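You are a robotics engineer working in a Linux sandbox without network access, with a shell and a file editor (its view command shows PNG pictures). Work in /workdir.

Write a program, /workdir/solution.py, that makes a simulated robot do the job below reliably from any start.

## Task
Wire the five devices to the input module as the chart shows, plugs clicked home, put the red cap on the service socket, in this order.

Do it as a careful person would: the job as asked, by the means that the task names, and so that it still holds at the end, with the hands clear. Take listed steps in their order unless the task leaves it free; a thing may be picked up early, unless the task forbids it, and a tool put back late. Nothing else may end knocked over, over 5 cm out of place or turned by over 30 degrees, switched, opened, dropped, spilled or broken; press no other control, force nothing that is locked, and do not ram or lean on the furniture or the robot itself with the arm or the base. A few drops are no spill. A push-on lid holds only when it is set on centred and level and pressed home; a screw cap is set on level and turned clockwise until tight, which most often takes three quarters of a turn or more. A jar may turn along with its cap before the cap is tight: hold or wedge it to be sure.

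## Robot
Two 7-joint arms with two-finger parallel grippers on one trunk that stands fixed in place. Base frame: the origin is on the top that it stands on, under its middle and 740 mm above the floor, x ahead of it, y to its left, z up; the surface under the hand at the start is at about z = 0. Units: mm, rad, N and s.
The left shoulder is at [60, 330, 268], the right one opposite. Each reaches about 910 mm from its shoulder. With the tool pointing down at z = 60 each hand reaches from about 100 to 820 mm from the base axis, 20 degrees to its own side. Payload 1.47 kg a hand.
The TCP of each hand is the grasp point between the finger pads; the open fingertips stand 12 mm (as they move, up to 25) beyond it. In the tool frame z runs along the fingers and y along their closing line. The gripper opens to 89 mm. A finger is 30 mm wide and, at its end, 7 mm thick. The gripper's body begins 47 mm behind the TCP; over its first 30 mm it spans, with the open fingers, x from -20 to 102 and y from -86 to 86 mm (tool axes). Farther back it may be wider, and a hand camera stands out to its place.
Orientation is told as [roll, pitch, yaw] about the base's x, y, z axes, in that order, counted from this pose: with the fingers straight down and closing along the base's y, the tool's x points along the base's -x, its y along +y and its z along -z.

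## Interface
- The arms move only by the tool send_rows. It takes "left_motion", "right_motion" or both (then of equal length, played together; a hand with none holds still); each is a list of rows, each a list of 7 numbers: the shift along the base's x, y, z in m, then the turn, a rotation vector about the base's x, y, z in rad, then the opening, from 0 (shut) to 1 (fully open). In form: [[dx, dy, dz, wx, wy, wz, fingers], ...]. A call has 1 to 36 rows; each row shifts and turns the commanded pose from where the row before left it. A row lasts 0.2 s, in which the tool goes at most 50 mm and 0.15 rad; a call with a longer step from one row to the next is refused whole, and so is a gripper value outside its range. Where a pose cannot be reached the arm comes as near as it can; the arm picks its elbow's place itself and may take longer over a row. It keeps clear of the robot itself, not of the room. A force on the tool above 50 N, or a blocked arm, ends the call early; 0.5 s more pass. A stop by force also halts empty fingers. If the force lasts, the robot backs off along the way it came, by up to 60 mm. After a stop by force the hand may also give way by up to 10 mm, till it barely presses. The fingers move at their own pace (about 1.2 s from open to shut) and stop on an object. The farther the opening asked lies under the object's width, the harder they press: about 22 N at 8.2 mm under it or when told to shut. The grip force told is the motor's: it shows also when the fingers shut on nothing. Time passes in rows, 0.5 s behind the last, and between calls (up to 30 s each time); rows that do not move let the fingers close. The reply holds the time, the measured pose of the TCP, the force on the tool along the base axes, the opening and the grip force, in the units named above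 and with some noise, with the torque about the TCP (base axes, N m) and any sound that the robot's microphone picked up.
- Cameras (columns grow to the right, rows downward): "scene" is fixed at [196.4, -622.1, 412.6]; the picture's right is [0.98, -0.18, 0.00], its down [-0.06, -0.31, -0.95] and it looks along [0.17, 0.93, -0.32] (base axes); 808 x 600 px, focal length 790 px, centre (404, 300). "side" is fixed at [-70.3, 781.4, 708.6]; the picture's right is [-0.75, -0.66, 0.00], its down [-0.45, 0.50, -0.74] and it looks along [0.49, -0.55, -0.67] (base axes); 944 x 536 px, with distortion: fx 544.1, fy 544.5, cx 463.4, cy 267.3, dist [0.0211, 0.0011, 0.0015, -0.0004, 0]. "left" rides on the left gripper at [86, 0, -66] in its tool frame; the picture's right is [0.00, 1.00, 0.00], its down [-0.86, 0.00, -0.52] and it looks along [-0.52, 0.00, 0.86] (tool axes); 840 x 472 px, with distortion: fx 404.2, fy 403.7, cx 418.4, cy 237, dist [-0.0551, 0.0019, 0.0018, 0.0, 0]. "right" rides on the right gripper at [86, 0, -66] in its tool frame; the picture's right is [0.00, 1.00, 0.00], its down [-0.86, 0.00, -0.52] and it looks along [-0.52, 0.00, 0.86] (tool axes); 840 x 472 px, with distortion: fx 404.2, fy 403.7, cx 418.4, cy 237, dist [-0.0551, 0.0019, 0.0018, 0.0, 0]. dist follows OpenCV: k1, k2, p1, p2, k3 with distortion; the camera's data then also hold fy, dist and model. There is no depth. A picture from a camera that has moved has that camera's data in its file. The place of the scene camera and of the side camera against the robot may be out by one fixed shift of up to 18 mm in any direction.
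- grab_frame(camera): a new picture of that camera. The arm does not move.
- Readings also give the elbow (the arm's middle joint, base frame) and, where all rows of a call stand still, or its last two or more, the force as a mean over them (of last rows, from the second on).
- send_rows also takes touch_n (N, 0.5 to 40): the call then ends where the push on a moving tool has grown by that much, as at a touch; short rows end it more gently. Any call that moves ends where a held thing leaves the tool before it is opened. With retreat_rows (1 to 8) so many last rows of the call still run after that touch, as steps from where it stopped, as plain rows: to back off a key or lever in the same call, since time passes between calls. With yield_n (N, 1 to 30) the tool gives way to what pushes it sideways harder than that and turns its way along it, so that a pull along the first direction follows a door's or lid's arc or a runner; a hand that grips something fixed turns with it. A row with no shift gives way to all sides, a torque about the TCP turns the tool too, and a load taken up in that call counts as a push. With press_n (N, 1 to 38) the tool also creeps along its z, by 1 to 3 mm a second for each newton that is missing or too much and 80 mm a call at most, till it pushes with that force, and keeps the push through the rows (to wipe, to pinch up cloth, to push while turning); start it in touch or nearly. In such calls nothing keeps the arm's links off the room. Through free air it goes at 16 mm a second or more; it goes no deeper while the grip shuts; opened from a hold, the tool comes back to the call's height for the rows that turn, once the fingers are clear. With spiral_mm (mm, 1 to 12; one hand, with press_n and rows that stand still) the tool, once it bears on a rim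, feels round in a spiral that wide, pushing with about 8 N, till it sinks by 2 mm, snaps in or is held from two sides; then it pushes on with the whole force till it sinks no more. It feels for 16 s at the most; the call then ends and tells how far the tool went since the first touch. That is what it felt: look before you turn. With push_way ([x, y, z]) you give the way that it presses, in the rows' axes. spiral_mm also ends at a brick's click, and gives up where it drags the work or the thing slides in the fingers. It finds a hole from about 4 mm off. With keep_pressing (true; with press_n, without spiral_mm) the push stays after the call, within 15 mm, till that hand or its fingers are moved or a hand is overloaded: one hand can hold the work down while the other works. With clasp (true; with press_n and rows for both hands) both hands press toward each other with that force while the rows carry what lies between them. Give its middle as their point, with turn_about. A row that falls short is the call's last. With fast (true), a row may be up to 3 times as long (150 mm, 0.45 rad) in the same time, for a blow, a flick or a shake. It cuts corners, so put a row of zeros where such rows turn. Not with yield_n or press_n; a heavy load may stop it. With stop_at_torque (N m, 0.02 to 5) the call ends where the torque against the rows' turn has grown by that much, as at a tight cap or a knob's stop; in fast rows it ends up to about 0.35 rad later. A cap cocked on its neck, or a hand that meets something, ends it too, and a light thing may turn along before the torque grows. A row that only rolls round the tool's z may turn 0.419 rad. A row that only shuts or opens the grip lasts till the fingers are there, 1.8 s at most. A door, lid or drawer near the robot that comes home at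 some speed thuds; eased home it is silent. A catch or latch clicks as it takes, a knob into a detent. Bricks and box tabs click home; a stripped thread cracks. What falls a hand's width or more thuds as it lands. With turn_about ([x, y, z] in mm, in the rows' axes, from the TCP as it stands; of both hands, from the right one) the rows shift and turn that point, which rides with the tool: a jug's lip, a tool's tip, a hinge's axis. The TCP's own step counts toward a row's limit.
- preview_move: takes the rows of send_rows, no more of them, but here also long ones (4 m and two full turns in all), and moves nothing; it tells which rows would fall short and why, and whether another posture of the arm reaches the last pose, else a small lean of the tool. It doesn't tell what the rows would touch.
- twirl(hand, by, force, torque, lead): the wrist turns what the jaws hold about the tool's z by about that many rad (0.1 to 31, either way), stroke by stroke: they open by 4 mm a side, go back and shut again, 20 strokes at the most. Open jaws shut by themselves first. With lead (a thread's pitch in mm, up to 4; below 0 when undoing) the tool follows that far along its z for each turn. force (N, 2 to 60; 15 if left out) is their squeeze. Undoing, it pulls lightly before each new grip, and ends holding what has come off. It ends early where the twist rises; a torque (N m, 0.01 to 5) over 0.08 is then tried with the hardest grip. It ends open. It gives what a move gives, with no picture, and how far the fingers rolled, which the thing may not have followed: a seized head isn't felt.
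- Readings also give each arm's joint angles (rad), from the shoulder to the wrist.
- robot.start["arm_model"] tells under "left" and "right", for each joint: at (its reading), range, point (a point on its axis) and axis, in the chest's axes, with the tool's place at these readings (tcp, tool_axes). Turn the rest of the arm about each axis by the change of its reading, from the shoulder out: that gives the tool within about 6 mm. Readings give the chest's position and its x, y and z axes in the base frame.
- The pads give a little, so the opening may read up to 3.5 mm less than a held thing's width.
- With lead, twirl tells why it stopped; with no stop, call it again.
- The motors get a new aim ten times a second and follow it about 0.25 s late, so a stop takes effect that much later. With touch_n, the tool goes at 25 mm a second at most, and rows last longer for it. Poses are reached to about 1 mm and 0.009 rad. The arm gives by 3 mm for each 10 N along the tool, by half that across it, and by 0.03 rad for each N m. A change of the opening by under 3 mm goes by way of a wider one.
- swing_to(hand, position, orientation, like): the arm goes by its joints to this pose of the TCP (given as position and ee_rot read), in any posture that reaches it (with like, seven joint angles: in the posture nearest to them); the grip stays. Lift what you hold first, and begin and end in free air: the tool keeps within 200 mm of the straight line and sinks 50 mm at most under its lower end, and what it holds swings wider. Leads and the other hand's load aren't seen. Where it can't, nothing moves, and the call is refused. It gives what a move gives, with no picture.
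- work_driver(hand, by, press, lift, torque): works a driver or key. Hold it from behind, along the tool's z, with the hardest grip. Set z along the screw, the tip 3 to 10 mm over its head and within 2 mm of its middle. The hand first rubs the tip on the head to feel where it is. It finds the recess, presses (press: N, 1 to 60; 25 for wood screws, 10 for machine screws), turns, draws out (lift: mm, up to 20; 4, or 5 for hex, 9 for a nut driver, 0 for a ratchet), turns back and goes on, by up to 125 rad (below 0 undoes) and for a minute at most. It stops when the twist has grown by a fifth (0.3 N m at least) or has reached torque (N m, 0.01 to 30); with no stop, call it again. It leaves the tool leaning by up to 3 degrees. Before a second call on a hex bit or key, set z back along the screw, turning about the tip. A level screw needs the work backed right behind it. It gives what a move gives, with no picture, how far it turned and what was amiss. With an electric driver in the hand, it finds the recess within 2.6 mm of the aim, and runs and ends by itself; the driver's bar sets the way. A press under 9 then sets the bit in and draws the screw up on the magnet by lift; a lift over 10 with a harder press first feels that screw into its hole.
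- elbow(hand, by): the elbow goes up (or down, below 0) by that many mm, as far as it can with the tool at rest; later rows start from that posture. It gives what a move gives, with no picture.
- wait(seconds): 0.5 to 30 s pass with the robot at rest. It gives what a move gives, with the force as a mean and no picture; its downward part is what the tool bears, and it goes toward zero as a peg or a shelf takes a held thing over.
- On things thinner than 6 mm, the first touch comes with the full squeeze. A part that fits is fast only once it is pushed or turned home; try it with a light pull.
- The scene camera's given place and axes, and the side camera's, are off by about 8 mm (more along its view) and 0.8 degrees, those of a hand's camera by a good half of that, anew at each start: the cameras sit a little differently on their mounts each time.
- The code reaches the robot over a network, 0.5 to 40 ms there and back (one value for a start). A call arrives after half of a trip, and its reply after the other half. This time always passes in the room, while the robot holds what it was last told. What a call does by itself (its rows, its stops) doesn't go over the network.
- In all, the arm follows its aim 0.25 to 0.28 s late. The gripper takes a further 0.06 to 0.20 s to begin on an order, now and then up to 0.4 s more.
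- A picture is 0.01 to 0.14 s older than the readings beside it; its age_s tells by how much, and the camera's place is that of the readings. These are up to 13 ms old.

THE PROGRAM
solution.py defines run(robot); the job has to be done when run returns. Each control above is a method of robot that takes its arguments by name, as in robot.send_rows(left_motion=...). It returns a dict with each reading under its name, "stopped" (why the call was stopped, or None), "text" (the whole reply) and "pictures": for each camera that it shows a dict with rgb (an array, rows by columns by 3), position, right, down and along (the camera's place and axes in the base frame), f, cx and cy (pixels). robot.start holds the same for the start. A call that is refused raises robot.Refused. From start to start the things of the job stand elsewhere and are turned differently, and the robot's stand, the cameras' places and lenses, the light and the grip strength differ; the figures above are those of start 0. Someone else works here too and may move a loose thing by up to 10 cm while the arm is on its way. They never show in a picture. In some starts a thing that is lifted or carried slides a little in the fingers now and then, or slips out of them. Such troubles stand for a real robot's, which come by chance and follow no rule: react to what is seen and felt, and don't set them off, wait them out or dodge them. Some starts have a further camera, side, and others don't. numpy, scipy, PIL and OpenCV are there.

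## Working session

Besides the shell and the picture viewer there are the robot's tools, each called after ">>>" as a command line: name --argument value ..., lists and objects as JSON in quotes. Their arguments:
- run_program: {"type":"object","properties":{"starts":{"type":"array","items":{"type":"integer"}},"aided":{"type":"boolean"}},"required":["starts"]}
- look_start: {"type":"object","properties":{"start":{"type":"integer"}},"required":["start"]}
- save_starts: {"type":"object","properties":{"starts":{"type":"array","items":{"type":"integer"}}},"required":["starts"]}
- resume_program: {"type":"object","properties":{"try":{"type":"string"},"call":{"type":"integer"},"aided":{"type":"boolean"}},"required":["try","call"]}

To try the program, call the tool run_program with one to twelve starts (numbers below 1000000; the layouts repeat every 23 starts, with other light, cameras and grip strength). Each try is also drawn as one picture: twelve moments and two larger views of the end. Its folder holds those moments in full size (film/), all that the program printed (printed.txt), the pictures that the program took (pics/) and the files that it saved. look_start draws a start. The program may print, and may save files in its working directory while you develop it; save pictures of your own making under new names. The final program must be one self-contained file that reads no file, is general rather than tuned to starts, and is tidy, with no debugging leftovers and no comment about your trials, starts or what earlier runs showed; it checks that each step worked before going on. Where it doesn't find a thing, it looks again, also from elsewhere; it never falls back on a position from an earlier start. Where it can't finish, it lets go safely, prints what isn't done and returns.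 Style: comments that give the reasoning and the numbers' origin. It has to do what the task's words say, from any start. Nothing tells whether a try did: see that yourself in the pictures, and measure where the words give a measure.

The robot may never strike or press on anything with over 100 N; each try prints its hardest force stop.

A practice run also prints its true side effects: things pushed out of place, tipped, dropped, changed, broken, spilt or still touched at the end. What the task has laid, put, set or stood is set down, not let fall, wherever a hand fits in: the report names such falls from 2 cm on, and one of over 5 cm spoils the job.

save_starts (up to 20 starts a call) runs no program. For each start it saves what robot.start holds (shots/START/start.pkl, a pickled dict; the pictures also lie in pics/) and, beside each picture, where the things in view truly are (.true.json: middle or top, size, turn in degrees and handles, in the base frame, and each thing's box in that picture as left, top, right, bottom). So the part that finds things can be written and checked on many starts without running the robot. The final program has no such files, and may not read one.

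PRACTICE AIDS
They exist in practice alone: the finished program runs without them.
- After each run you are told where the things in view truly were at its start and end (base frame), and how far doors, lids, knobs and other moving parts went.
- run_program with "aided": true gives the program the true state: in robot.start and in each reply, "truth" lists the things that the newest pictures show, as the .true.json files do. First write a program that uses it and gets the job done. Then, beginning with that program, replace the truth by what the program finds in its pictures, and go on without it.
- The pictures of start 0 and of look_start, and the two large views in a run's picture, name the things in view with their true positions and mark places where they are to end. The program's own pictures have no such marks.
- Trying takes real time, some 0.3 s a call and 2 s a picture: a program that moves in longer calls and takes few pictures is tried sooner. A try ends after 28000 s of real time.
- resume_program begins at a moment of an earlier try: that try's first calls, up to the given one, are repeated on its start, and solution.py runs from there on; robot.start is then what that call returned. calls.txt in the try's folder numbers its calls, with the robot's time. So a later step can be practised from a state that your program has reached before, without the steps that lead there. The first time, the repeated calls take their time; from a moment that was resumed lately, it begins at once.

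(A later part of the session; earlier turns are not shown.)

>>> resume_program --try "042_start166" --call 345

```text
start 166: the program ran to its end; ended at 557 s after 18 calls; force stops 0; side effects: fm orange b is still touched; picture: runs/043_start166/film.png
truly, at the start (base frame, mm): yellow lead middle [218.0, 411.0, 3.0]; yellow plug middle [342.0, 401.0, 8.0], turned -115.0 degrees; yellow plug middle [305.0, 322.0, 8.0], turned -115.0 degrees; orange lead middle [242.0, 26.0, 3.0]; orange plug middle [339.0, 106.0, 8.0], turned -71.0 degrees; orange plug middle [367.0, 22.0, 8.0], turned -71.0 degrees; purple lead middle [230.0, 250.0, 3.0]; purple plug middle [353.0, 272.0, 8.0], turned -100.0 degrees; purple plug middle [337.0, 186.0, 8.0], turned -100.0 degrees; black lead middle [252.0, -92.0, 3.0]; black plug middle [364.0, -37.0, 8.0], turned -84.0 degrees; black plug middle [373.0, -124.0, 8.0], turned -84.0 degrees; blue lead middle [165.0, -203.0, 3.0]; blue plug middle [282.0, -162.0, 8.0], turned -91.0 degrees; blue plug middle [280.0, -250.0, 8.0], turned -91.0 degrees; service socket middle [452.0, 100.0, 90.0], turned -90.0 degrees
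truly, at the end (base frame, mm): yellow lead middle [305.0, 294.0, 24.0]; yellow plug middle [413.0, 390.0, 45.0], turned -90.0 degrees; yellow plug middle [412.0, 200.0, 46.0], turned -91.0 degrees; orange lead middle [306.0, 35.0, 22.0]; orange plug middle [412.0, 150.0, 45.0], turned -90.0 degrees; orange plug middle [397.0, -89.0, 44.0], turned -94.0 degrees; purple lead middle [307.0, 201.0, 25.0]; purple plug middle [412.0, 300.0, 46.0], turned -90.0 degrees; purple plug middle [412.0, 100.0, 46.0], turned -91.0 degrees; black lead middle [309.0, -62.0, 27.0]; black plug middle [412.0, 50.0, 46.0], turned -90.0 degrees; black plug middle [412.0, -170.0, 46.0], turned -90.0 degrees; blue lead middle [315.0, -126.0, 28.0]; blue plug middle [412.0, 0.0, 46.0], turned -89.0 degrees; blue plug middle [412.0, -250.0, 45.0], turned -90.0 degrees; service socket middle [452.0, 100.0, 90.0], turned -90.0 degrees
X5 out 0.44 lean 0.1 
VOYANT out 0.88 lean -3.5 <--
CAMERA out -0.03 lean -0.3 
gripped [] 0
pressed [0.1 1.3 0. ] []
pulled 2 [3.7 1.7 0.3] []
pulled 4 [ 9.3 -2.3  0.2] []
pulled 6 [0.6 2.9 0.5] ['heard: pop']
pulled 9 [-0.3  0.5  0.2] []
pulled 13 [ 0.2  1.3 -0.6] []
```

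>>> resume_program --try "041_start151" --call 310

```text
start 151: the program ran to its end; ended at 508 s after 18 calls; force stops 0; side effects: fm black a is still touched; picture: runs/044_start151/film.png
truly, at the start (base frame, mm): yellow lead middle [238.0, 367.0, 3.0]; yellow plug middle [347.0, 429.0, 8.0], turned -81.0 degrees; yellow plug middle [360.0, 342.0, 8.0], turned -81.0 degrees; orange lead middle [207.0, 110.0, 3.0]; orange plug middle [321.0, 161.0, 8.0], turned -87.0 degrees; orange plug middle [326.0, 73.0, 8.0], turned -87.0 degrees; purple lead middle [226.0, 227.0, 3.0]; purple plug middle [334.0, 290.0, 8.0], turned -81.0 degrees; purple plug middle [348.0, 203.0, 8.0], turned -81.0 degrees; black lead middle [204.0, 65.0, 4.0]; black plug middle [318.0, 115.0, 8.0], turned -87.0 degrees; black plug middle [323.0, 28.0, 8.0], turned -86.0 degrees; blue lead middle [215.0, -83.0, 3.0]; blue plug middle [334.0, -45.0, 8.0], turned -93.0 degrees; blue plug middle [330.0, -133.0, 8.0], turned -93.0 degrees; service socket middle [452.0, 150.0, 90.0], turned -90.0 degrees
truly, at the end (base frame, mm): yellow lead middle [305.0, 344.0, 24.0]; yellow plug middle [412.0, 440.0, 46.0], turned -89.0 degrees; yellow plug middle [413.0, 250.0, 45.0], turned -90.0 degrees; orange lead middle [312.0, 80.0, 30.0]; orange plug middle [412.0, 200.0, 46.0], turned -89.0 degrees; orange plug middle [412.0, -40.0, 46.0], turned -90.0 degrees; purple lead middle [307.0, 250.0, 23.0]; purple plug middle [412.0, 350.0, 46.0], turned -90.0 degrees; purple plug middle [412.0, 150.0, 46.0], turned -90.0 degrees; black lead middle [303.0, -13.0, 24.0]; black plug middle [398.0, 100.0, 46.0], turned -89.0 degrees; black plug middle [412.0, -120.0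, 45.0], turned -90.0 degrees; blue lead middle [316.0, -76.0, 25.0]; blue plug middle [412.0, 50.0, 46.0], turned -90.0 degrees; blue plug middle [412.0, -200.0, 45.0], turned -90.0 degrees; service socket middle [452.0, 150.0, 90.0], turned -90.0 degrees
X2 out 0.43 lean -0.3 
X3 out 0.03 lean -0.6 
X4 out 0.77 lean -0.1 <--
X5 out 0.07 lean -0.2 
gripped [] 0
pressed [-0.9 -1.3  0.3] []
pulled 2 [5.5 1.2 0.4] []
pulled 4 [9.4 3.1 0.1] []
pulled 6 [0.  1.1 1.6] ['heard: pop']
pulled 9 [ 0.6 -0.   0.5] []
pulled 13 [-0.  -0.2  0. ] []
```

```bash
cd /workdir && cp solution_042.bak solution.py && md5sum solution.py runs/041_start146/solution.py runs/042_start168/solution.py && cat src/*.py | md5sum && python3 -m py_compile solution.py && python3 chk.py && grep -n -i "open(\|pickle\|truth\|CASES\|imwrite\|debug" solution.py; grep -n "print(" solution.py; tail -6 solution.py
```

```text
14c9583a594c301fe17b9abf53f13d0f  solution.py
14c9583a594c301fe17b9abf53f13d0f  runs/041_start146/solution.py
14c9583a594c301fe17b9abf53f13d0f  runs/042_start168/solution.py
14c9583a594c301fe17b9abf53f13d0f  -
undefined set()
unused set()
attr? set()
long [] 1994
1435:                print(f"The plug in {socket} is not quite home.")
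1967:                print(f"Setback: {trouble}.")
1987:        print("Not done: " + ", ".join(undone) + "." if undone else "All ten plugs are home and the cap is on.")


def run(robot):
    job = Job(robot)
    job.do()
    job.finish()
```

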